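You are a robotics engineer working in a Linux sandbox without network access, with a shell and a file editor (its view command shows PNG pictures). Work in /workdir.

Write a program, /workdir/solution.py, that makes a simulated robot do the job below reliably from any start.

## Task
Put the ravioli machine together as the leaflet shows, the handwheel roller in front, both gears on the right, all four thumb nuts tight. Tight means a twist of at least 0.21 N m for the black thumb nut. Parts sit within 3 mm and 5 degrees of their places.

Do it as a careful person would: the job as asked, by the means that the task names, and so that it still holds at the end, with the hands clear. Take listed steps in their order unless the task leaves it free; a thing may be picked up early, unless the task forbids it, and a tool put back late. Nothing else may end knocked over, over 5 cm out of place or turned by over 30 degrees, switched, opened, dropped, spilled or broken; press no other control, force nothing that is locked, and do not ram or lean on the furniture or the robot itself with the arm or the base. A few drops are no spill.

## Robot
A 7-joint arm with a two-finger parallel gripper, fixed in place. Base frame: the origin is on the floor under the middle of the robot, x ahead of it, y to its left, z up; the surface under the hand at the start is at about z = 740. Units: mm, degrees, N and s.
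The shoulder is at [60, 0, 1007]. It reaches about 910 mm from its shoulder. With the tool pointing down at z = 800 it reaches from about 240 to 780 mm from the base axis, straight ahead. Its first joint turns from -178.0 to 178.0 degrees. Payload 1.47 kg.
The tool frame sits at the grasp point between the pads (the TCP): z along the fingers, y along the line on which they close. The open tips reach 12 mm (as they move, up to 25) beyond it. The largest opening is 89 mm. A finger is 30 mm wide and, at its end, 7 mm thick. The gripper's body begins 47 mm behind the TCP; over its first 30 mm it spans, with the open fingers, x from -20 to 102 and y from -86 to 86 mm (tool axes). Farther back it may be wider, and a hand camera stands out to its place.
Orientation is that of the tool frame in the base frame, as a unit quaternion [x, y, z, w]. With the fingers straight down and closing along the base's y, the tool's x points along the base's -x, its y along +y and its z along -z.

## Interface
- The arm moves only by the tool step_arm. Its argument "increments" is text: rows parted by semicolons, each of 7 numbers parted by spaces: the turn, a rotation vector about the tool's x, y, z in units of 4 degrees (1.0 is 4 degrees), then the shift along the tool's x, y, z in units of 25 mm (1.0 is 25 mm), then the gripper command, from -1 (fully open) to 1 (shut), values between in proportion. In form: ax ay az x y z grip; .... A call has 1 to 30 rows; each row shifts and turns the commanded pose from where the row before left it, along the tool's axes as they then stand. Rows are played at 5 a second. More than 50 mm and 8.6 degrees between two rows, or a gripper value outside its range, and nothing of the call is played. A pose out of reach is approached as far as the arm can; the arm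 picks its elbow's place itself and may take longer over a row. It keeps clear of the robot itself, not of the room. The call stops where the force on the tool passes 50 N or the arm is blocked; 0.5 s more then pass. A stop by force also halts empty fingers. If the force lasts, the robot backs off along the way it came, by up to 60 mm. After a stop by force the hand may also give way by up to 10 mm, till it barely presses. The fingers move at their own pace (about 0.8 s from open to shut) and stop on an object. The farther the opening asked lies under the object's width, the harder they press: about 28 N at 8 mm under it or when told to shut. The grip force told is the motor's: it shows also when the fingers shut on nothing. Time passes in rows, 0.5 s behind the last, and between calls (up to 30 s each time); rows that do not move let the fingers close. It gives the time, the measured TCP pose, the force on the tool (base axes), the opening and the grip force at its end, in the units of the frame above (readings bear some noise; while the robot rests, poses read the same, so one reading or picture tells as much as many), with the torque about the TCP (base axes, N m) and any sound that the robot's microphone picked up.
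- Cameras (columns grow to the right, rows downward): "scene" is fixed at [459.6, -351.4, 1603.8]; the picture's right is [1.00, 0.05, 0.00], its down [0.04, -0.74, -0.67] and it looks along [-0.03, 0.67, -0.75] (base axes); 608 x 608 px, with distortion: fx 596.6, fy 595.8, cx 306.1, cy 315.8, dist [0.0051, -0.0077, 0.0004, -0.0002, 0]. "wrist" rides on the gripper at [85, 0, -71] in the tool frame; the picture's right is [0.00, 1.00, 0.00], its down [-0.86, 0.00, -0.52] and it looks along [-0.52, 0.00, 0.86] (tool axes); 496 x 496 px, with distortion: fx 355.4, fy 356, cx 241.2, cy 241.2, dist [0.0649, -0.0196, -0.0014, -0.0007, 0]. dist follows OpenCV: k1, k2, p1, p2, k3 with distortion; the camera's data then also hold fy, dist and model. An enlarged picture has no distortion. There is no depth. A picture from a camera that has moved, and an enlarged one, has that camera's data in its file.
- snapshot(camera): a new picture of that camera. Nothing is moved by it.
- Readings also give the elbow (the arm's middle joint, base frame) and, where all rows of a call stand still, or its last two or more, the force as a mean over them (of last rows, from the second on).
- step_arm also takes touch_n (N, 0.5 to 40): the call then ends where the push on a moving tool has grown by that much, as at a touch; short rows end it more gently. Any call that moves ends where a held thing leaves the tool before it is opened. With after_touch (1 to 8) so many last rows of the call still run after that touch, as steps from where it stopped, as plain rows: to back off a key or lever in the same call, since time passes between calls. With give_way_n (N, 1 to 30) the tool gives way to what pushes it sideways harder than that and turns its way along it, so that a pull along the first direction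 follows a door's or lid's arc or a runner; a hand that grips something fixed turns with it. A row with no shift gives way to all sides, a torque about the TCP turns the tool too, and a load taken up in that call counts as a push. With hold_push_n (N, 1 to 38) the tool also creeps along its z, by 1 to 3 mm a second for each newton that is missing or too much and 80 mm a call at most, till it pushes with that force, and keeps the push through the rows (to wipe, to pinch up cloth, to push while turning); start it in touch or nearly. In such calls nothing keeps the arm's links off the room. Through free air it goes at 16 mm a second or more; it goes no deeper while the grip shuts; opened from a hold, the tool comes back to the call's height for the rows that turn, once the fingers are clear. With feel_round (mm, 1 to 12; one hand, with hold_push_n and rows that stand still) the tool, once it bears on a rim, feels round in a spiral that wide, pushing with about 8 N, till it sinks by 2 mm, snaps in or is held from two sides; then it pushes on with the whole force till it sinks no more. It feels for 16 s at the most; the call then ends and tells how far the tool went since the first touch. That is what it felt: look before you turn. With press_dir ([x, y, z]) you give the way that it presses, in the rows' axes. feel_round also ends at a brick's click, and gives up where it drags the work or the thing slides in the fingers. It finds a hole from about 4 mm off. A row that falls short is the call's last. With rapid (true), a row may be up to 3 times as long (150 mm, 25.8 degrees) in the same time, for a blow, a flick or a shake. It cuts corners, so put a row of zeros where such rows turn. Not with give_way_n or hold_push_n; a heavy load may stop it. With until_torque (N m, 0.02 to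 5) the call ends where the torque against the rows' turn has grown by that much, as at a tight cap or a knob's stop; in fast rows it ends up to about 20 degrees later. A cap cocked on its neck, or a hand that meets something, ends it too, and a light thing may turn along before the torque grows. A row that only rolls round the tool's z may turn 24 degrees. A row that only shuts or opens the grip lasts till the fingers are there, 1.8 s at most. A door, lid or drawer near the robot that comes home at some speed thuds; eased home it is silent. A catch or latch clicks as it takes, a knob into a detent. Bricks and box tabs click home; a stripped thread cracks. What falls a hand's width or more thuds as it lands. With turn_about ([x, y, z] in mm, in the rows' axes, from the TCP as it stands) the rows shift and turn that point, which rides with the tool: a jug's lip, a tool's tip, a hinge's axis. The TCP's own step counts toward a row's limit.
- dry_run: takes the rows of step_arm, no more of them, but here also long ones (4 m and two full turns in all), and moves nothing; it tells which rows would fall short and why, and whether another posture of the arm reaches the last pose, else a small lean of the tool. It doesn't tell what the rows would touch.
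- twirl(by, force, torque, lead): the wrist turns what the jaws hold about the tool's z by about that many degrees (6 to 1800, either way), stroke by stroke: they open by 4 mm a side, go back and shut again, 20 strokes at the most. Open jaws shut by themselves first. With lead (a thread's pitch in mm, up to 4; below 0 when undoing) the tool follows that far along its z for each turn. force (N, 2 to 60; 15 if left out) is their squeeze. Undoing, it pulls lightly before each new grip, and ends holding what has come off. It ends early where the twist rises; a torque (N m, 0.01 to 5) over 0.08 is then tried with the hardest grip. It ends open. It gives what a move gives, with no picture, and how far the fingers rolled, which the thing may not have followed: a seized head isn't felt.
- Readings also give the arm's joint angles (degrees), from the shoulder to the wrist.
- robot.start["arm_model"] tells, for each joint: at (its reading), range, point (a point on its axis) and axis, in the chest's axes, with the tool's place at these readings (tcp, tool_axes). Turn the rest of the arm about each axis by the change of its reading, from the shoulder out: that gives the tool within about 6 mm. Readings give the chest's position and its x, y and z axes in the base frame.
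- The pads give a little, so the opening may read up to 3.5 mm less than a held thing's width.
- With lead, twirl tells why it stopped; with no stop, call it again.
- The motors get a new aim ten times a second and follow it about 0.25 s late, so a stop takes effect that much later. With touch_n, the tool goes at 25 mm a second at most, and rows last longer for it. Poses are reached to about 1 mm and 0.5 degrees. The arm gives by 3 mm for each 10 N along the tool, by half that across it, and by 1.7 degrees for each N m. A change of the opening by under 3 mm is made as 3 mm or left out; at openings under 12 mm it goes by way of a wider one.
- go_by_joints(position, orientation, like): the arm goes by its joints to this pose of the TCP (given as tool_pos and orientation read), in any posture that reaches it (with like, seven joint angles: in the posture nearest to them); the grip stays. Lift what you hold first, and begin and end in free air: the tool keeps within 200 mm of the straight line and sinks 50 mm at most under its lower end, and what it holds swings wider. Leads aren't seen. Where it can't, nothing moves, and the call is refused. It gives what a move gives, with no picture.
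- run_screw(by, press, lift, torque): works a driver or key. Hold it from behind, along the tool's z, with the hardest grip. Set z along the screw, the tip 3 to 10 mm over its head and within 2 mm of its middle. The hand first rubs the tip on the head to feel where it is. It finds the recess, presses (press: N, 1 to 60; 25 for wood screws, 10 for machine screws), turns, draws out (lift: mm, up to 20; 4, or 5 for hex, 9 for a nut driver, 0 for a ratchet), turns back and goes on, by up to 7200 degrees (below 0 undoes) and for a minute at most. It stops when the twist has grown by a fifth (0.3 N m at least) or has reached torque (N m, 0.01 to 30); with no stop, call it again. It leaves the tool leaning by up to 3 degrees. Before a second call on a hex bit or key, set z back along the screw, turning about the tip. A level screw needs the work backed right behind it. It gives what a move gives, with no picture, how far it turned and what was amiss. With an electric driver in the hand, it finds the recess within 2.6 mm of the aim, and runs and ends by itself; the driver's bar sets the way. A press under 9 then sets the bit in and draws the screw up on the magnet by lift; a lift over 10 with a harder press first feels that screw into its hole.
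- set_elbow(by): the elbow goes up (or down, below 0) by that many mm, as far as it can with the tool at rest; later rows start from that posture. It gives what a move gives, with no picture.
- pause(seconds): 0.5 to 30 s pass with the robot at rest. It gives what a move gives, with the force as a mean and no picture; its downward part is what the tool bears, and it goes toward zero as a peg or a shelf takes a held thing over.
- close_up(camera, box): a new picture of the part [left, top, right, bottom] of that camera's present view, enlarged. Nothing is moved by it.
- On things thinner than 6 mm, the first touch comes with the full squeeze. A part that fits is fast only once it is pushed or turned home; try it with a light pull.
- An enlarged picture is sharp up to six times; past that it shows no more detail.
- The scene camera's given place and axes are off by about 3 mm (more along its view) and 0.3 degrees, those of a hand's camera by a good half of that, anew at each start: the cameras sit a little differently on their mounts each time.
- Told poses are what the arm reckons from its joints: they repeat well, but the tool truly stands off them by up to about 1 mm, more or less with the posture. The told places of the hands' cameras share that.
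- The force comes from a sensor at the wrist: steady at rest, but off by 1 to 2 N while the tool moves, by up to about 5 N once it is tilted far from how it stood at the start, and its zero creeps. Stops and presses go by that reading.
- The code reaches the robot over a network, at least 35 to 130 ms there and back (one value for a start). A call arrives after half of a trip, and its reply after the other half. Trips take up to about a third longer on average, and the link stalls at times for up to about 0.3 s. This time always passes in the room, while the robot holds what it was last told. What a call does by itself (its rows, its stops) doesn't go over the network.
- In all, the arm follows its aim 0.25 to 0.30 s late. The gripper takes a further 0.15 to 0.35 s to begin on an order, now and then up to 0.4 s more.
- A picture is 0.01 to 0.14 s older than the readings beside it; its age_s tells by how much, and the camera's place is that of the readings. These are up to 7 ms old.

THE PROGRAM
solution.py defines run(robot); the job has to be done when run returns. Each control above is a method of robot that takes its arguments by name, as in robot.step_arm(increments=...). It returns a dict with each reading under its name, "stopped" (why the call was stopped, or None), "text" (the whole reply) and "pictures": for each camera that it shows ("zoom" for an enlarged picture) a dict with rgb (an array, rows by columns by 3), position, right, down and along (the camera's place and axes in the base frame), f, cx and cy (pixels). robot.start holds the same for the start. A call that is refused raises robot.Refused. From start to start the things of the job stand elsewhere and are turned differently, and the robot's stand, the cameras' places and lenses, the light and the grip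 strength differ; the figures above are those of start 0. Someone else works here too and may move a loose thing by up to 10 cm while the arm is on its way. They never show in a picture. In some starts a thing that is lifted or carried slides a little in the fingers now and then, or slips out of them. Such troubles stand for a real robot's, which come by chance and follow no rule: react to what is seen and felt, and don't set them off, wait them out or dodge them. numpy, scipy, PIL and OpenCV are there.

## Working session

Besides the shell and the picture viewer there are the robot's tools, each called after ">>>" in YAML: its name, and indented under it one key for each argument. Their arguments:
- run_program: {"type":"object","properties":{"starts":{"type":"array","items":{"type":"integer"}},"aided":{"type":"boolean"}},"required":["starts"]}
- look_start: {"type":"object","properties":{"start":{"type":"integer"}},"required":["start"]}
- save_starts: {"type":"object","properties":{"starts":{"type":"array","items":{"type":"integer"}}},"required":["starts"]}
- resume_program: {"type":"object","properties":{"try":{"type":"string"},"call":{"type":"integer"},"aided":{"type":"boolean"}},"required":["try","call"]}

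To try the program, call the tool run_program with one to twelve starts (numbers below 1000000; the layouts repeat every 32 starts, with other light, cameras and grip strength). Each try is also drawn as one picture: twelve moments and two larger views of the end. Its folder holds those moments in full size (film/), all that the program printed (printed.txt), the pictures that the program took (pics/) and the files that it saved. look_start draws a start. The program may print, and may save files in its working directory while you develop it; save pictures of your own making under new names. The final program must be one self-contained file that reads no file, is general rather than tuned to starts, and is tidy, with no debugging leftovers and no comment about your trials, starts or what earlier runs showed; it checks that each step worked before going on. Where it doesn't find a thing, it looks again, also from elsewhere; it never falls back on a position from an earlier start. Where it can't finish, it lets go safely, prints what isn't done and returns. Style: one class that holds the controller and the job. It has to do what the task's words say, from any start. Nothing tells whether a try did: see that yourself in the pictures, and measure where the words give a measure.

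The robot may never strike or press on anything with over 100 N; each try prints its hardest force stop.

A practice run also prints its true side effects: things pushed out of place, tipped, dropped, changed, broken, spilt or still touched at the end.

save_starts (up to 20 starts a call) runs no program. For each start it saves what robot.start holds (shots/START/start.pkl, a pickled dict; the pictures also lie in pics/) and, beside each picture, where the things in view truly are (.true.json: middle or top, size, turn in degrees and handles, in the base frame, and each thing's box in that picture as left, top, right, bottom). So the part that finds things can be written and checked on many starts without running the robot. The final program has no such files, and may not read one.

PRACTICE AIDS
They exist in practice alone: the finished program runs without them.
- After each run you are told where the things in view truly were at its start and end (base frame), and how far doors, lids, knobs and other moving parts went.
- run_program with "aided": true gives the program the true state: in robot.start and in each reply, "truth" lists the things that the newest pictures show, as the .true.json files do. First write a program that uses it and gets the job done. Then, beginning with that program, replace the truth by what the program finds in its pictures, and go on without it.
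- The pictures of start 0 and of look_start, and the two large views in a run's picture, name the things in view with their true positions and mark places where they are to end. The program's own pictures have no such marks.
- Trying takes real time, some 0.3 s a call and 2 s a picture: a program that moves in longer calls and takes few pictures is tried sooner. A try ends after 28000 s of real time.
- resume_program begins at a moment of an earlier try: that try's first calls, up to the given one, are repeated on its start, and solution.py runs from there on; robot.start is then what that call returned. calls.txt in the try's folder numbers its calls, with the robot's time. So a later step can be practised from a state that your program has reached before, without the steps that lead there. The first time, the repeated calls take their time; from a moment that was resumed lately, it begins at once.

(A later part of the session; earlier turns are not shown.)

```bash
cd /workdir; cat src/p5_kit.py src/p6_plan.py src/p7_find.py
```

```text
# ---------------------------------------------------------------------------
# The kit: how each thing lies, how it can be held, and where it goes

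def spins(axis, count):
    return [turn(axis, 360 * index / count) for index in range(count)]


def pinch(edge, closing, entry, width, bites, offsets=(0,), steepest=60, cost=0.0, firm=True):
    """Grips on a body of this width, entered from the middle of one of its edges.  The fingers'
    foremost corner goes as deep as the bite; the first bite is the best.  A grip that is not
    firm will only do for moving the part to a better spot."""
    base = pose_of([np.cross(closing, entry), closing, entry], edge)
    pitches = range(-steepest, steepest + 1, 15)
    grips = []
    for bite, offset, pitch, flip in itertools.product(bites, offsets, pitches, spins(Z, 2)):
        sin = np.sin(np.radians(pitch))
        tips = base @ shift(offset + 15.5 * sin, 0, bite - 16 * abs(sin)) @ turn(Y, pitch) @ flip
        grips.append(Record(
            tool=tips @ shift(z=-fingertip(width)), width=width, firm=firm,
            cost=cost + abs(pitch) / 18 + abs(bite - bites[0]) / 6 + abs(offset) / 20))
    return grips


def bearing_grips():
    grips = pinch(11 * Z + 16.5 * Y, X, -Y, 25, (19, 14), cost=1)
    grips += pinch(11 * Z + 12.5 * X, Y, -X, 33, (19,), cost=2)
    for edge, entry in ((22 * Z, -Z), (0 * Z, Z)):
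        grips += pinch(edge, X, entry, 25, (14, 17, 11, 8)) + pinch(edge, Y, entry, 33, (17, 14))
    for spin in spins(Z, 24)[:12]:
        width = round(np.abs(spin[:2, 0]) @ (25, 33))
        grips += pinch(22 * Z, spin[:3, 0], -Z, width, (18, 13), cost=2, firm=False)
    return grips


def roller_grips():
    return pinch(0 * Z, Y, -Z, 52, (14, 9, 5), (0, -20, 20), 30)


def guard_grips():
    return (pinch(50 * Z, Y, -Z, 4, (12, 17, 9), (0, -25, 25, -50, 50))
            + pinch(25 * Z + 2 * Y, Z, -Y, 50, (3.2,), steepest=30, cost=4))


def bar_grips():
    return (pinch(12 * Z, X, -Z, 24, (8.5,), (0, -20, 20, -40, 40), 45)
            + pinch(28 * Z, Y, -Z, 8, (14,), steepest=45, cost=5))


def nut_grips():
    """The pads bear on two lobes each.  To be turned, a nut is held along its axis."""
    closing, other = turn(Z, 22.5)[:3, :2].T
    return (pinch(19 * Z, closing, -Z, 27, (15,), steepest=0)
            + pinch(19 * Z, closing, -Z, 27, (15, 11), firm=False)
            + pinch(0 * Z, closing, Z, 27, (15,), firm=False)
            + pinch(12 * Z + 13.4 * other, closing, -other, 27, (20,), cost=1, firm=False))


def pan_grips():
    return (pinch((0, 73.5, 20), Y, -Z, 3, (13, 16), (0, -20, 20, -40, 40), 45)
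            + pinch((63.5, 0, 20), X, -Z, 3, (13, 16), (0, -20, 20, -40, 40), 45))


def hopper_grips():
    slant = unit((0, -11.5, -64.4))
    return (pinch(65 * Z, Y, -Z, 56, (20,), (0, -20, 20))
            + pinch((0, 26.5, 65), np.cross(X, slant), slant, 3, (18,), (0, -20, 20), cost=1)
            + pinch((51.5, 0, 65), X, -Z, 3, (15,), cost=2))


def kit(count, headings, cell, height=0, grips=(), twins=spins(Z, 2), rests=(np.eye(4),),
        squeeze=8, drop=0, landing=(0, 0, 0), rocks=(0,), button=None):
    """count, headings, cell, height: how many there are, and how to search for them.
    twins: turns that leave the part as it is.  rests: how it can lie on the table.
    squeeze: how far under its width the jaws are told to go while they carry it.
    drop: how far it may slide into its seat after the fingers let go.
    landing: where it is let go, from its seat.  rocks: how the pads may lean to it.
    button: where a finger can press it down."""
    return Record(count=count, headings=headings, cell=cell, usual=shift(z=height), grips=grips,
                  twins=np.array(twins), rests=list(rests), squeeze=squeeze, drop=drop,
                  landing=shift(*landing), rocks=rocks, button=button)


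def bearing_kit(**more):
    return kit(4, range(0, 180, 10), 1.5, grips=bearing_grips(), squeeze=4, **more,
               rocks=(0, -5, 5, -10, 10, -15, 15),
               rests=[np.eye(4), shift(z=22) @ turn(X, 180), shift(-11, 0, 12.5) @ turn(Y, 90),
                      shift(0, 11, 16.5) @ turn(X, 90)])


def roller_kit():
    return kit(1, range(0, 360, 3), 2.5, 36, roller_grips(), spins(X, 48), [shift(z=26)], drop=3,
               button=(0, 0, 25))


KIT = {
    'leaflet': kit(1, range(-30, 31, 2), 4.0),
    'handwheel roller': roller_kit(),
    'plain roller': roller_kit(),
    'cradle': kit(1, range(0, 180, 3), 2.5),
    'guard': kit(2, range(0, 180, 2), 2.0, 6, guard_grips(), drop=15, button=(0, 0, 49),
                 rocks=(0, -4, 4, -8, 8, -11, 11, -14, 14, -17, 17),
                 rests=[np.eye(4), shift(0, 25, 2) @ turn(X, 90)]),
    'rack': kit(1, range(0, 180, 4), 2.5),
    'pan': kit(1, range(0, 180, 3), 2.5, grips=pan_grips(), landing=(0, -22, 4)),
    'hopper': kit(1, range(0, 180, 3), 2.0, grips=hopper_grips()),
    'bar': kit(2, range(0, 180, 3), 2.0, grips=bar_grips(), button=(0, 0, 27)),
    'blue bearing': bearing_kit(drop=16, button=(0, 0, 21)),
    'white bearing': bearing_kit(),
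    'nut': kit(4, range(0, 45, 11), 1.5, grips=nut_grips(), twins=spins(Z, 8), squeeze=4,
               landing=(0, 0, 8),
               rests=[np.eye(4), shift(z=19) @ turn(X, 180),
                      shift(0, 12, 13.4) @ turn(X, 90) @ turn(Z, 22.5)])}


def corners(y, z):
    return [shift(85 * side, y * end, z) for side in SIDES for end in (1, -1)]


# The leaflet's steps, in the frame's axes: x to the right, y to the back.
STEPS = [('pan', [shift(z=8)]),
         ('white bearing', corners(26.5, 76)),
         ('plain roller', [shift(0, 26.5, 98)]),
         ('handwheel roller', [shift(0, -26.5, 98)]),
         ('blue bearing', corners(26.5, 98)),
         ('guard', [shift(0, 60, 68), shift(0, -60, 68)]),
         ('bar', [shift(-85, 0, 120), shift(85, 0, 120)]),
         ('nut', corners(60, 132)),
         ('hopper', [shift(z=132)])]


# ---------------------------------------------------------------------------
# Planning

STANDOFF = 90.0
RETREATS = (STANDOFF, 60.0, 35.0)
LIFT = 45.0
REGRIP = 7.0
LEAST_GAP = 0.7
FREE_AIR = 25.0
FLOOR = box(both(2000), both(2000), (0, TABLE))
LEAFLET_ROOM = box(both(350), (170, 500), (0, 310))


def raised_floor(height):
    return moved(FLOOR, shift(z=height))


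def raised(pose, height):
    return shift(z=height) @ pose


def gaps_at(solids, hull, poses, most=30.0):
    """The gap between a hull and the solids at each of the poses."""
    poses = np.asarray(poses)
    centres, radii = hull
    points = centres @ poses[:, :3, :3].transpose(0, 2, 1) + poses[:, None, :3, 3]
    low, high = points.min((0, 1)), points.max((0, 1))
    extent = (solids[:, 12:15, None] * np.abs(solids[:, 3:12].reshape(-1, 3, 3))).sum(1)
    near = np.abs(solids[:, :3] - (low + high) / 2) < (high - low) / 2 + extent + most + radii.max()
    return clearances(solids[near.all(1)], points, radii, most)


def free_height(solids, hull, pose, margin):
    """How far over the pose the hull is clear of the solids for good."""
    heights = np.arange(0, 200, 4.0)
    tight = gaps_at(solids, hull, [raised(pose, height) for height in heights], margin) < margin
    return heights[tight].max(initial=0) + 4


def exits(arm, solids, hull, pose):
    """Poses in free air over this one that a straight line joins to it."""
    inward = unit((arm.shoulder - pose[:3, 3]) * (1, 1, 0))
    steps = np.array([lift * Z + pull * inward for lift in (0, 25, 55, 95, 150, 220)
                      for pull in (0, 35, 80) if pull <= lift])
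    poses = np.array([shift(*step) @ pose for step in steps])
    joints = postures(arm, poses)
    easy, within = np.isfinite(strain(arm, joints)), stretch(arm, joints) < arm.stretch - 5
    least = min(gaps_at(solids, hull, [pose])[0] - 1, 10)
    found = {}
    for index in np.flatnonzero(within & (gaps_at(solids, hull, poses) > FREE_AIR)):
        line = [shift(*part * steps[index]) @ pose for part in np.linspace(0, 1, 8)]
        if steps[index, 2] not in found and gaps_at(solids, hull, line).min() > least:
            found[steps[index, 2]] = Record(pose=poses[index], joints=joints[index], easy=easy[index],
                                            length=np.linalg.norm(steps[index]))
    return found.values()


def way_between(arm, solids, hull, pose, goal, joints):
    """The nearest exits from the pose and from the goal that a free swing of the joints links."""
    pairs = itertools.product(exits(arm, solids, hull, pose), exits(arm, solids, hull, goal))
    for start, end in sorted(pairs, key=lambda pair: pair[0].length + pair[1].length):
        roll = joints[6] + (start.joints[6] - joints[6] + 180) % 360 - 180
        first = np.r_[start.joints[:6], roll]
        line = np.linspace(first, end.joints, int(np.abs(end.joints - first).max() / 3) + 2)
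        if (end.easy and gaps_at(solids, hull, forward(arm, line)[0]).min() > FREE_AIR - 5
                and clearances(solids, *arm_spheres(arm, line)).min() > 5):
            return start, end
    return None


def make_place(arm, kind, pose, is_seat=False, rocks=(0,)):
    """All ways to hold a part at this pose, with what each asks of the arm.  Rows are the
    part's twins and leans, columns its grips; check_hold adds the cost of a tight squeeze."""
    grips = KIT[kind].grips
    pads = shift(z=18)
    leans = np.array([pads @ turn(X, angle) @ inverse(pads) for angle in rocks])
    tools = pose @ KIT[kind].twins[:, None, None] @ np.array([grip.tool for grip in grips])
    tools = (tools @ leans[:, None]).reshape(-1, len(grips), 4, 4)
    cost = np.full(tools.shape[:2], np.inf)
    maybe, away, over = tools[..., 2, 2] < -0.4, STANDOFF, LIFT
    stays_cocked = [grip.firm and grip.width > 10 for grip in grips]
    maybe[len(KIT[kind].twins):, stays_cocked] = False
    if is_seat:
        maybe = (tools[..., 2, 2] < 0.05) & [grip.firm for grip in grips]
        away, over = RETREATS[-1], min(70, TABLE + 165 - pose[2, 3])
    for lift, back, share in ((0, 0, 0.5), (0, away, 0.25), (over, 0, 0.25)):
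        more = strain(arm, postures(arm, raised(tools[maybe], lift) @ shift(z=-back)))
        cost[maybe] = np.nan_to_num(cost[maybe], posinf=0) + share * more
        maybe = np.isfinite(cost)
    cost += np.tile(np.abs(rocks) / 2, len(KIT[kind].twins))[:, None]
    return Record(kind=kind, pose=pose, is_seat=is_seat, tools=tools, cost=cost, holds={})


def opening_for(place, grip):
    return max(grip.width + 6, 13) if place.is_seat else max(grip.width + 10, 20)


def hand_gaps(solids, opening, tools):
    """The hand's gap at each pose; the table, whose height is well known, may come closer."""
    centres, radii = hull = hand_shape(opening).hull
    tools = np.asarray(tools)
    lowest = (tools[:, 2, :3] @ centres.T - radii).min(1) + tools[:, 2, 3]
    return np.minimum(gaps_at(solids, hull, tools, 10), 2 * (lowest - TABLE))


def check_hold(arm, solids, place, grip, tool):
    """The cost of the squeeze that the hand gets into here, and how far over the place it has
    to let go."""
    opening = opening_for(place, grip)
    drops = np.arange(KIT[place.kind].drop * place.is_seat, -1, -1.5).clip(0)
    if hand_gaps(solids, opening, [raised(tool, drops[0])])[0] < LEAST_GAP:
        return np.inf, 0
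    gaps = np.minimum.accumulate(hand_gaps(solids, opening, [raised(tool, drop) for drop in drops]))
    costs = np.where(gaps < LEAST_GAP, np.inf, 4 * np.exp(-gaps / 2.5) + 0.2 * drops)
    drop = drops[costs.argmin()]
    backward = np.array([tool @ shift(z=-back) for back in (0, 12, 30, 55, STANDOFF)])
    upward = [raised(tool, drop + lift) for lift in (12, 28, 48, 70, 100)]
    part = moved(SHAPES[place.kind].solids, place.pose)
    gap = min(gaps_at(part, hand_shape(opening).hull, backward, 5).min(),
              hand_gaps(solids, opening, raised(backward[1:], drop)).min(),
              hand_gaps(solids, grip.width, upward).min())
    if gap > LEAST_GAP:
        gap = min(gap, clearances(solids, *arm_spheres(arm, postures(arm, tool[None])))[0])
    return (costs.min() + 2 * np.exp(-gap) if gap > LEAST_GAP else np.inf), drop


def best_route(source, stages, seat):
    """The cheapest way from the source to the seat, laid down twice at most: its cost, and
    the place and grip of each taking and laying."""
    effort = np.array([grip.cost for grip in KIT[seat.kind].grips])
    table = np.array([stage.cost.min(0) for stage in stages])
    held, laid = [source.cost.min(0) + effort], []
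    for _ in range(2 if stages else 0):
        laid.append(held[-1] + table)
        held.append((laid[-1].min(1)[:, None] + table).min(0) + effort + REGRIP)
    totals = np.array(held) + seat.cost.min(0)
    regrips, grip = np.unravel_index(totals.argmin(), totals.shape)
    route = [(seat, grip)]
    for costs in laid[:regrips][::-1]:
        stage = (costs.min(1) + table[:, grip]).argmin()
        route += [(stages[stage], grip), (stages[stage], costs[stage].argmin())]
        grip = route[-1][1]
    return totals.min(), [(source, grip)] + route[::-1]


def plan(arm, solids, source, stages, seat, limit=np.inf):
    """The cost of the best route whose holds are all clear, and its first taking and laying."""
    while True:
        cost, route = best_route(source, stages, seat)
        if cost >= limit:
            return np.inf, None, None
        holds = [(place, (place.cost[:, grip].argmin(), grip)) for place, grip in route]
        unchecked = [(place, key) for place, key in holds if key not in place.holds]
        if not unchecked:
            return (cost, *(place.holds[key] for place, key in holds[:2]))
        place, key = unchecked[-1 if unchecked[-1][0] is seat else 0]
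        grip, tool = KIT[place.kind].grips[key[1]], place.tools[key]
        more, drop = check_hold(arm, solids, place, grip, tool)
        place.cost[key] += more
        place.holds[key] = Record(grip=grip, tool=tool, drop=drop, is_seat=place.is_seat,
                                  opening=opening_for(place, grip))


def stages_for(arm, solids, kind, region):
    """Free places on the table, inside the outline region, to lay a part down and grip anew."""
    xs, ys = (np.arange(low, high, 25.0) for low, high in zip(region.min(0), region.max(0)))
    spots = np.array([(x, y, TABLE + 8) for x in xs for y in ys
                      if cv2.pointPolygonTest(region, (x, y), False) > 0])
    size = np.linalg.norm(SHAPES[kind].hull[0][:, :2], axis=1).max()
    merit = (clearances(solids, spots[:, None], 0.0, size + 70)
             - 0.15 * np.abs(np.linalg.norm(spots[:, :2] - arm.shoulder[:2], axis=1) - 520))
    poses = []
    for _ in range(3):
        x, y, _ = spots[merit.argmax()]
        merit[np.hypot(spots[:, 0] - x, spots[:, 1] - y) < 100] = -np.inf
        poses += [shift(x, y, TABLE) @ spin @ rest for spin in spins(Z, 10)
                  for rest in KIT[kind].rests]
    free = gaps_at(solids, SHAPES[kind].hull, poses) > 10
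    return [make_place(arm, kind, pose) for pose in itertools.compress(poses, free)]


# ---------------------------------------------------------------------------
# Finding things

FLAT = np.array([8, 8, 0, 0, 0, 10])
CREDIBLE = 0.27


def camera_pose(picture):
    return pose_of([picture['right'], picture['down'], picture['along']], picture['position'])


def make_thing(kind, pose, placed=False):
    return Record(kind=kind, pose=pose, placed=placed, pushed=False)


def red_spots(picture):
    """Where the large red patches of a picture are, the largest first."""
    view = make_view(picture, camera_pose(picture), solids_of([]))
    red = cv2.morphologyEx(np.uint8(view.colours['red'] > 0.5), cv2.MORPH_OPEN, np.ones((3, 3)))
    _, _, sizes, centres = cv2.connectedComponentsWithStats(red)
    eye = view.camera[:3, 3]
    ways = [ray(view, centres[1 + index]) for index in np.argsort(-sizes[1:, 4])[:3]]
    return [eye + way * (TABLE + 50 - eye[2]) / way[2] for way in ways]


def credit(kind, pose, views, others):
    """How far the pictures bear out a thing at this pose; about a half if it is there."""
    found = judge(SHAPES[kind], pose, views, others)
    return found.edges * (0.3 + 0.7 * found.colour) * found.seen / (found.seen + 0.25)


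def best_fit(kind, starts, views, others, slack, basis=None):
    """The credit and the pose of the best fit from these starts."""
    poses = [fit(SHAPES[kind], pose, views, others, slack, basis) for pose in starts]
    credits = [credit(kind, pose, views, others) for pose in poses]
    return max(credits), poses[np.argmax(credits)]


def collides(kind, pose, things):
    """Whether a thing at this pose would be inside one of the others."""
    solids = solids_of([thing for thing in things if {thing.kind, kind} != {'guard', 'rack'}
                        and not ('cradle' in (thing.kind, kind) and 'roller' in thing.kind + kind)])
    alike = solids_of([thing for thing in things if thing.kind == kind])
    hull = SHAPES[kind].hull
    return gaps_at(solids, hull, [pose])[0] < -4 or gaps_at(alike, hull, [pose])[0] < 0.5


def find(kind, count, rests, views, things, area):
    """Up to count more things of a kind, lying in the area in one of these ways."""
    others, found = solids_of(things, 'walls'), []
    for rest in rests:
        headings = KIT[kind].headings
        if rest[2, 2] < 0.9:
            headings = range(0, 360, headings.step)
        for score, pose in search(SHAPES[kind], rest, views, others, area, headings, count + 8,
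                                  KIT[kind].cell):
            sure, pose = best_fit(kind, [pose], views, others, FLAT)
            if sure > CREDIBLE:
                found.append((sure + 0.3 * score, pose))
    new = []
    for _, pose in sorted(found, key=lambda entry: -entry[0]):
        if len(new) < count and not collides(kind, pose, things + new):
            new.append(make_thing(kind, pose))
    return new


def slid_along(pose, views, others):
    """A guard, moved lengthwise to where its top edge shows yellow."""
    steps = np.arange(-130.0, 130)
    edge = apply(pose, steps[:, None] * X + 49.5 * Z)
    yellow = sum(in_sight(view, edge, others)
                 * (pick(view.colours['yellow'], project(view, edge)[0][:, None])[:, 0] - 0.5)
                 for view in views)
    match = np.convolve(yellow, np.ones(152), 'valid')
    return pose @ shift(steps[match.argmax()] + 75.5)


def refit(thing, views, others):
    """The credit and the pose of a thing that lies about where it was last seen."""
    origin = shift(*thing.pose[:2, 3], TABLE)
    entry = KIT[thing.kind]
    near = search(SHAPES[thing.kind], inverse(origin) @ thing.pose, views, others,
                  (origin, both(18), both(18)), entry.headings.step * np.arange(-4, 5), 2, 1.5)
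    starts = [thing.pose] + [pose for _, pose in near]
    sure, pose = best_fit(thing.kind, starts, views, others, FLAT)
    if thing.kind == 'guard' and len(views) == 1:
        sure, pose = best_fit('guard', [slid_along(pose, views, others)], views, others, FLAT)
    return sure, min(pose @ entry.twins, key=lambda twin: apart(twin, thing.pose)[1])


def on_seat(pose, seat):
    return np.linalg.norm((pose - seat)[:3, 3]) < 2.5 and pose[2, 2] > np.cos(np.radians(3))


def over_seat(pose, seat, within=25):
    x, y, z = (pose - seat)[:3, 3]
    return np.hypot(x, y) < within and z > -5 and pose[2, 2] > 0.9


def seat_fit(kind, seat, views, others):
    """The credit and the pose of a part on its seat or, if that is clearly better, off it."""
    slack = np.array([0.15, 0.15, 1.5, 0.5, 0.5, 3])
    spots = [seat @ turn(Z, heading) for heading in (KIT[kind].headings if kind == 'nut' else [0])]
    sure, pose = best_fit(kind, spots, views, others, slack, seat)
    offs = [shift(z=high) for high in (4, 8, 12, 17, 22, 28)]
    if kind == 'pan':
        offs = [shift(y=-out, z=high) for out in (4, 8, 14, 22) for high in (0, 4)]
    if len(views) > 1:
        slack = np.array([2, 2, 3, 3, 3, 3])
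    more, other = best_fit(kind, [spot @ off for spot in spots for off in offs], views, others,
                           slack, seat)
    return (more, other) if more > 1.15 * sure else (sure, pose)
```

```bash
cd /workdir; cat src/p1_geometry.py src/p4_arm.py; cat my/devrun.py my/lg
```

```text
"""Put the ravioli machine together as the leaflet shows.

The program fits shape models to the edges in the hand camera's pictures, plans
each grip against those shapes and the arm's reach, sets each part in under a
force guard and looks again to see that it sits.  Units: mm, degrees, N.
"""
import itertools
from contextlib import suppress
from functools import lru_cache
from types import SimpleNamespace as Record

import cv2
import numpy as np
from scipy.spatial.transform import Rotation

TABLE = 740.0
X, Y, Z = np.eye(3)
SIDES = (-1, 1)


# ---------------------------------------------------------------------------
# Poses (4 x 4 matrices)

def shift(x=0.0, y=0.0, z=0.0):
    pose = np.eye(4)
    pose[:3, 3] = x, y, z
    return pose


def turn(axis, degrees):
    pose = np.eye(4)
    pose[:3, :3] = cv2.Rodrigues(np.radians(degrees) * np.asarray(axis, float))[0]
    return pose


def pose_of(axes, origin):
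    """The pose whose x, y and z axes are the rows of axes."""
    pose = shift(*origin)
    pose[:3, :3] = Rotation.from_matrix(np.transpose(axes)).as_matrix()
    return pose


def inverse(pose):
    return np.linalg.inv(pose)


def apply(pose, points):
    return np.asarray(points, float) @ pose[:3, :3].T + pose[:3, 3]


def unit(vectors):
    vectors = np.asarray(vectors, float)
    return vectors / (np.linalg.norm(vectors, axis=-1, keepdims=True) + 1e-12)


def rotation_vector(pose):
    return Rotation.from_matrix(pose[..., :3, :3]).as_rotvec(degrees=True)


def apart(first, second):
    """Distance and angle between two poses."""
    step = inverse(first) @ second
    return np.linalg.norm(step[:3, 3]), np.linalg.norm(rotation_vector(step))


# ---------------------------------------------------------------------------
# Solids: rows of centre (3), axes (9), half sizes (3) and 1 for a cylinder

def box(xs, ys, zs, is_round=0):
    limits = np.sort([xs, ys, zs], axis=1).astype(float)
    return np.r_[limits.mean(1), np.eye(3).ravel(), np.diff(limits)[:, 0] / 2, is_round][None]


def moved(solids, pose):
    solids = solids.copy()
    solids[:, :3] = apply(pose, solids[:, :3])
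    solids[:, 3:12] = (solids[:, 3:12].reshape(-1, 3, 3) @ pose[:3, :3].T).reshape(-1, 9)
    return solids


def along(start, end, across=X):
    """A pose at start whose z axis points to end, and the distance to end."""
    way = np.subtract(end, start, dtype=float)
    side = unit(np.cross(way, across if abs(unit(way) @ across) < 0.9 else np.roll(across, 1)))
    return pose_of([np.cross(side, unit(way)), side, unit(way)], start), np.linalg.norm(way)


def rod(start, end, radius):
    pose, length = along(start, end)
    return moved(box((-radius, radius), (-radius, radius), (0, length), 1), pose)


def beam(start, end, wide, thick, beyond=0):
    """A box from start to end that is wide along x."""
    pose, length = along(start, end)
    return moved(box((-wide / 2, wide / 2), (-thick / 2, thick / 2),
                     (-beyond, length + beyond)), pose)


def distance(solid, points):
    """Signed distance of the points from one solid."""
    local = np.abs((points - solid[:3]) @ solid[3:12].reshape(3, 3).T)
    if solid[15]:
        local[:, 0] = np.hypot(local[:, 0], local[:, 1])
        local[:, 1] = 0
    local -= solid[12:15]
    outside = np.maximum(local, 0)
    return np.sqrt(np.einsum('ij,ij->i', outside, outside)) + np.minimum(local.max(1), 0)


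def clearances(solids, points, radii, most=30.0):
    """Least gap to the solids for each set of spheres (sets x spheres x 3), up to most."""
    flat = points.reshape(-1, 3)
    sizes = np.broadcast_to(radii, points.shape[:2]).ravel()
    owner = np.repeat(np.arange(len(points)), points.shape[1])
    gaps = np.full(len(points), float(most))
    columns, reach = np.ascontiguousarray(flat.T), sizes + most
    for solid in solids:
        extent = solid[12:15] @ np.abs(solid[3:12].reshape(3, 3))
        near = np.flatnonzero(np.abs(columns[0] - solid[0]) < extent[0] + reach)
        for axis in (2, 1):
            near = near[np.abs(columns[axis, near] - solid[axis]) < extent[axis] + reach[near]]
        if len(near):
            np.minimum.at(gaps, owner[near], distance(solid, flat[near]) - sizes[near])
    return gaps


def hidden(solids, points, eye, grow):
    """Which points lie behind one of the solids (grown by so much), seen from the eye."""
    if not len(solids) or not len(points):
        return np.zeros(len(points), bool)
    axes = solids[:, 3:12].reshape(-1, 3, 3).transpose(0, 2, 1)
    half = np.maximum(solids[:, None, 12:15] + grow, 0.05)
    start = (points - solids[:, None, :3]) @ axes
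    way = (eye - points) @ axes + 1e-9
    first, second = (-half - start) / way, (half - start) / way
    enter, leave = np.minimum(first, second).max(2), np.maximum(first, second).min(2)
    a = (way[..., :2] ** 2).sum(2)
    b = (way[..., :2] * start[..., :2]).sum(2)
    root = np.sqrt(np.maximum(b * b - a * ((start[..., :2] ** 2).sum(2) - half[..., 0] ** 2), 0))
    is_round = solids[:, 15:] > 0
    enter = np.where(is_round, np.maximum(enter, (-b - root) / a), enter)
    leave = np.where(is_round, np.minimum(leave, (-b + root) / a), leave)
    return ((enter < leave) & (leave > 0) & (enter < 1)).any(0)


def surface(solid, spacing, inset=0.0):
    """Points on the surface of one solid."""
    half = np.maximum(solid[12:15] - inset, 0.01)
    steps = [np.linspace(-1, 1, int(np.ceil(2 * h / spacing)) + 1) for h in half]
    grid = np.stack(np.meshgrid(*steps), -1).reshape(-1, 3)
    grid = grid[np.abs(grid).max(1) > 0.999]
    if solid[15]:
        flat = grid[:, :2]
        flat *= np.abs(flat).max(1, keepdims=True) / (np.hypot(*flat.T)[:, None] + 1e-9)
    return (grid * half) @ solid[3:12].reshape(3, 3) + solid[:3]


def spheres(solids, finest=4.0):
    """Centres and radii of spheres that line the solids, the coarser the bulkier."""
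    centres, radii = [], []
    for solid in solids:
        thinnest = solid[12:15].min()
        radius = 0.0 if thinnest < 5 else min(0.6 * thinnest, 10.0)
        centres.append(surface(solid, max(finest, 1.5 * radius), 0.85 * radius))
        radii.append(np.full(len(centres[-1]), radius))
    return np.vstack(centres), np.concatenate(radii)


# ---------------------------------------------------------------------------
# The arm's kinematics, for many postures at once

def make_arm(start):
    model = start['arm_model']
    chest = pose_of(start['chest axes'], start['chest position'])
    arm = Record(at=np.array(model['at']), limits=np.array(model['range']),
                 points=apply(chest, model['point']), axes=unit(model['axis']) @ chest[:3, :3].T,
                 tool=tool_pose(start))
    arm.shoulder = arm.points[1]
    arm.stretch = np.linalg.norm(np.diff(arm.points[[1, 3, 5]], axis=0), axis=1).sum()
    return arm


def tool_pose(reply):
    return pose_of(Rotation.from_quat(reply['orientation']).as_matrix().T, reply['tool_pos'])


def forward(arm, joints):
    """Tool poses, and a point and the axis of each joint."""
    link = np.tile(np.eye(4), (len(joints), 1, 1))
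    points, axes = [], []
    for point, axis, angle in zip(arm.points, arm.axes, np.radians(joints - arm.at).T):
        points.append(link[:, :3, :3] @ point + link[:, :3, 3])
        axes.append(link[:, :3, :3] @ axis)
        twist = np.zeros((4, 4))
        twist[:3, :3], twist[:3, 3] = np.cross(np.eye(3), axis), np.cross(point, axis)
        link = link @ (np.eye(4) + np.sin(angle)[:, None, None] * twist
                       + (1 - np.cos(angle))[:, None, None] * (twist @ twist))
    return link @ arm.tool, np.stack(points, 1), np.stack(axes, 1)


def postures(arm, poses):
    """Joint angles for the tool poses, with the elbow upright; NaN where there are none."""
    wrist = poses[:, :3, 3] - 247 * poses[:, :3, 2] - arm.shoulder
    bearing = np.arctan2(wrist[:, 1], wrist[:, 0])
    outward = np.c_[np.cos(bearing), np.sin(bearing), 0 * bearing]
    lean = np.degrees(np.arcsin((poses[:, :3, 2] * outward).sum(1)))
    heading = np.degrees(np.arctan2(poses[:, 1, 1], poses[:, 0, 1])) + 90
    span = np.clip(np.hypot(wrist[:, 0], wrist[:, 1]) - 76, 150, 600)
    joints = np.zeros((len(poses), 7))
    joints[:, 0], joints[:, 6] = np.degrees(bearing), np.degrees(bearing) - heading
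    joints[:, 1], joints[:, 3] = 0.17 * span - 75, 215 - 0.22 * span
    joints[:, 5] = np.maximum(70 - lean, 20)
    free, busy = [0, 1, 3, 4, 5, 6], np.arange(len(poses))
    for _ in range(30):
        tool, points, axes = forward(arm, joints[busy])
        error = np.c_[poses[busy, :3, 3] - tool[:, :3, 3],
                      5 * rotation_vector(poses[busy] @ np.linalg.inv(tool))]
        slope = np.concatenate([np.radians(np.cross(axes, tool[:, None, :3, 3] - points)), 5 * axes], 2)[:, free]
        step = np.linalg.solve(slope @ slope.transpose(0, 2, 1) + 0.02 * np.eye(6), slope @ error[..., None])[..., 0]
        joints[np.ix_(busy, free)] += step * np.minimum(1, 25 / (np.abs(step).max(1, keepdims=True) + 1e-9))
        busy = busy[np.abs(error).max(1) > 0.5]
        if not len(busy):
            break
    joints[:, 6] = (joints[:, 6] + 180) % 360 - 180
    joints[busy] = np.nan
    return joints


def stretch(arm, joints):
    """How far the wrist is from the shoulder."""
    return np.linalg.norm(forward(arm, joints)[1][:, 5] - arm.shoulder, axis=1)


def strain(arm, joints):
    """How awkward each posture is; infinite where the arm should not take it."""
    known = np.nan_to_num(joints)
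    reach = stretch(arm, known)
    _, shoulder, _, _, forearm, wrist, roll = known.T
    spare = np.minimum(known - arm.limits[:, 0], arm.limits[:, 1] - known)

    def beyond(value, easy, hard):
        return np.maximum((value - easy) / (hard - easy), 0) ** 2

    cost = (np.abs(roll) / 200 + 2 * beyond(np.abs(roll), 110, 160) + 2 * beyond(np.abs(forearm), 45, 110)
            + 2 * beyond(np.abs(wrist), 35, 10) + 2 * beyond(-shoulder, 30, 65)
            + 2 * beyond(reach, arm.stretch - 50, arm.stretch - 10))
    fine = ((spare[:, :6].min(1) > 8) & (spare[:, 6] > 15) & (np.abs(forearm) < 125)
            & (reach < arm.stretch - 6) & ~np.isnan(joints).any(1))
    return np.where(fine, cost, np.inf)


def arm_spheres(arm, joints):
    """Spheres that cover the forearm and the wrist."""
    tool, points, _ = forward(arm, joints)
    elbow, wrist, top = points[:, 3], points[:, 5], tool[:, :3, 3] - 247 * tool[:, :3, 2]
    centres = [elbow + part * (wrist - elbow) for part in np.linspace(0, 1, 8)]
    return np.stack(centres + [(wrist + top) / 2, top], 1), np.array([70.0] * 8 + [60, 50])

"""dev harness: logs every call and the key measures; optional short cuts"""
import sys; sys.path.insert(0,'/workdir/my')
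import contextlib, traceback, time, pickle, importlib, os
import numpy as np, cv2
np.set_printoptions(precision=1,suppress=True,linewidth=220,floatmode='fixed')
KIND={'white lower bearing':'white bearing','blue upper bearing':'blue bearing','catch pan':'pan','yellow finger guard':'guard','clamp bar':'bar','filling hopper':'hopper','black thumb nut':'nut','plain roller':'plain roller','handwheel roller':'handwheel roller'}
SKIP=('time_s','tool_pos','orientation','wrist_force','torque','opening','gripper_force','joint angles','elbow','chest position','chest axes','truth','mean force','joints allow','stops so far')
def make(core,quick=0,resume=None,then=None):
    C=core
    def six(P): return '%s %s'%(P[:3,3],C.rotation_vector(P))
    mv=C.make_view
    def make_view(p,*a):
        v=mv(p,*a); v.rgb=p['rgb']; return v
    C.make_view=make_view
    class Dev(C.Assembler):
        n=0; npic=0; shots=[]
        def inF(s,P): return C.inverse(s.frame)@P if s.frame is not None else P
        def call(s,control,**a):
            s.n+=1; old=s.state
            try: return super().call(control,**a)
            finally:
                r=s.state
                if control=='snapshot': s.npic+=1
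                elif r is not old:
                    extra=[l for l in r['text'].split('\n') if not l.startswith(SKIP) and 'as much as was asked' not in l]
                    print('   #%d %.0fs %s%s %s F%s w%.1f%s %s'%(s.n,r['time_s'],control[:5],'t' if 'touch_n' in a else 'FEEL' if 'feel_round' in a else '',s.inF(s.tool)[:3,3],np.array(r['wrist_force']),r['opening'],' TOUCH' if 'as much as' in (r['stopped'] or '') else '',extra or ''))
                else: s.n-=1; print('REFUSED',control,np.array(a.get('like',[])),'from',np.array(s.state['joint angles']))
        def look(s):
            v=super().look(); v.n=s.n; s.last=v
            s.shots.append(dict(n=s.n,picture=s.state['pictures']['wrist'],tool=s.tool,opening=s.state['opening'],mount=s.mount,truth=s.state.get('truth'),frame=s.frame,
                things=[(t.kind,t.pose.copy(),t.placed,t is s.held) for t in s.things]))
            return v
        def true(s,kind,pose):
            T=[t for t in s.state.get('truth') or [] if KIND.get(t['name'])==kind]
            if not T: return ''
            c=C.apply(pose,(C.SHAPES[kind].hull[0].min(0)+C.SHAPES[kind].hull[0].max(0))/2)
            t=min(T,key=lambda t:np.linalg.norm(t['centre']-c))
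            return 'TRUE-ours %s tilt %s'%(s.frame[:3,:3].T@(t['centre']-c),t['tilt'])
        def note(s,name,things):
            v=s.last; k=2; im=cv2.resize(v.rgb[:,:,::-1],None,fx=k,fy=k,interpolation=cv2.INTER_CUBIC)
            for kind,pose,others in things:
                pts,_=C.visible_edges(v,C.SHAPES[kind],pose,others)
                if len(pts):
                    for x,y in (C.project(v,C.apply(pose,pts))[0]+0.5)*k-0.5: cv2.circle(im,(int(round(x)),int(round(y))),1,(0,255,0),-1)
            cv2.imwrite('n%03d_%s.jpg'%(s.n,name.replace(' ','')),im)
        def gather(s,views,area,upset,*a):
            old=list(s.things); t=time.process_time(); r=super().gather(views,area,upset,*a)
            new=[t for t in s.things if not any(t is o for o in old)]
            print('gather %d views %.0fs:'%(len(views),time.process_time()-t),' '.join('%s%s%s'%(t.kind[:3],s.inF(t.pose)[:3,3].round().astype(int),'' if t.pose[2,2]>.99 else 'up%s'%t.pose[2,:3]) for t in new),'lacking',[k for k in C.KIT if s.lacking(k)])
            if views and len(new)<6: s.note('gather',[(t.kind,t.pose,s.walls(t)) for t in new])
            return r
        def measure_frame(s,pose):
            super().measure_frame(pose); print('frame',six(s.frame),'mount',six(s.mount))
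        def install(s,kind,seat,doubt):
            keep={k:v for k,v in vars(s).items() if k not in('robot','last')}; keep['state']={k:v for k,v in s.state.items() if k!='pictures'}
            pickle.dump(keep,open('state_%03d.pkl'%s.n,'wb'))
            return super().install(kind,seat,doubt)
        def recover(s,kind,seat):
            s.call('snapshot',camera='scene')
            T=[t for t in s.state.get('truth') or [] if KIND.get(t['name'])==kind]
            print('RECOVER spot',C.apply(C.inverse(s.frame),s.spot),'truth',' '.join('%s/%s'%(C.apply(C.inverse(s.frame),t['centre']).round().astype(int),t['tilt']) for t in T))
            super().recover(kind,seat)
        def choose(s,parts,seat,doubt):
            t=time.process_time(); a,b,part=r=super().choose(parts,seat,doubt)
            print('== #%d %s -> %s  from %s w%d c%.1f tilt%.0f | %s drop %.1f tilt%.0f (%.0fs cpu)'%(s.n,part.kind,s.inF(seat)[:3,3],s.inF(part.pose)[:3,3],a.grip.width,a.grip.cost,np.degrees(np.arccos(min(1,-a.tool[2,2]))),'seat' if b.is_seat else 'STAGE',b.drop,np.degrees(np.arccos(min(1,-b.tool[2,2]))),time.process_time()-t))
            return r
        def line_up(s,part,hold):
            old=part.pose; n=s.npic
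            try: r=super().line_up(part,hold); return r
            finally:
                if s.npic>n:
                    print('line_up moved',six(C.inverse(old)@part.pose),'credit %.2f'%C.credit(part.kind,part.pose,[s.last],s.walls(part)),s.true(part.kind,part.pose))
                    s.note('line_'+part.kind,[(part.kind,part.pose,s.walls(part))])
        def sight_held(s,view):
            old=s.in_hand; super().sight_held(view); p=s.held
            d=C.shift(z=-18)@s.in_hand@C.inverse(old)@C.shift(z=18)
            print('in hand moved',six(d),'credit %.2f'%C.credit(p.kind,p.pose,[view],s.walls(p)),s.true(p.kind,p.pose))
            s.note('held_'+p.kind,[(p.kind,p.pose,s.walls(p)),('frame',s.frame,s.walls(s.things[0]))])
        def frame_error(s,view):
            e=super().frame_error(view); print('frame error',six(C.inverse(s.frame)@e@s.frame)); return e
        def sits(s,part,seat):
            if part.kind=='nut' and s.skipped: part.pose,part.placed=seat,True; return True
            sf=C.seat_fit
            def seat_fit(kind,at,views,others):
                sure,pose=r=sf(kind,at,views,others)
                print('SEEN%d %s off'%(len(views),kind),six(C.inverse(at)@pose),'credit %.2f'%sure,s.true(kind,seat))
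                s.note('seen_'+kind,[(kind,pose,others)]); return r
            C.seat_fit=seat_fit
            try: return super().sits(part,seat)
            finally: C.seat_fit=sf
        def tighten(s):
            s.skipped=sum(t.kind=='nut' and t.placed for t in s.things)>=4-quick
            if not s.skipped: return super().tighten()
            s.held=None; return True
    def run(robot):
        with open('log.txt','w',buffering=1) as f, contextlib.redirect_stdout(f):
            t=time.time()
            if resume:
                d=Dev.__new__(Dev); vars(d).update(pickle.load(open(resume,'rb'))); d.robot=robot; d.state={**d.state,**robot.start}
            else: d=Dev(robot)
            try: (then or Dev.assemble)(d)
            except Exception: traceback.print_exc(file=f)
            print('END robot %.0fs wall %.0fs'%(d.state['time_s'],time.time()-t))
            pickle.dump(d.shots,open('shots.pkl','wb'))
    run.Dev=Dev
    return run
#!/bin/bash
# lg RUN START [from [to]] : log lines (calls from..to) ; without from: summary
f=/workdir/runs/$1_start$2/log.txt
if [ -z "$3" ]; then grep -vE "^   #|^frame error|^gather" $f | cut -c1-170
else awk -v a=$3 -v b=${4:-99999} '/^   #/{n=substr($1,2)+0} n>=a&&n<=b' $f | cut -c1-210; fi
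```

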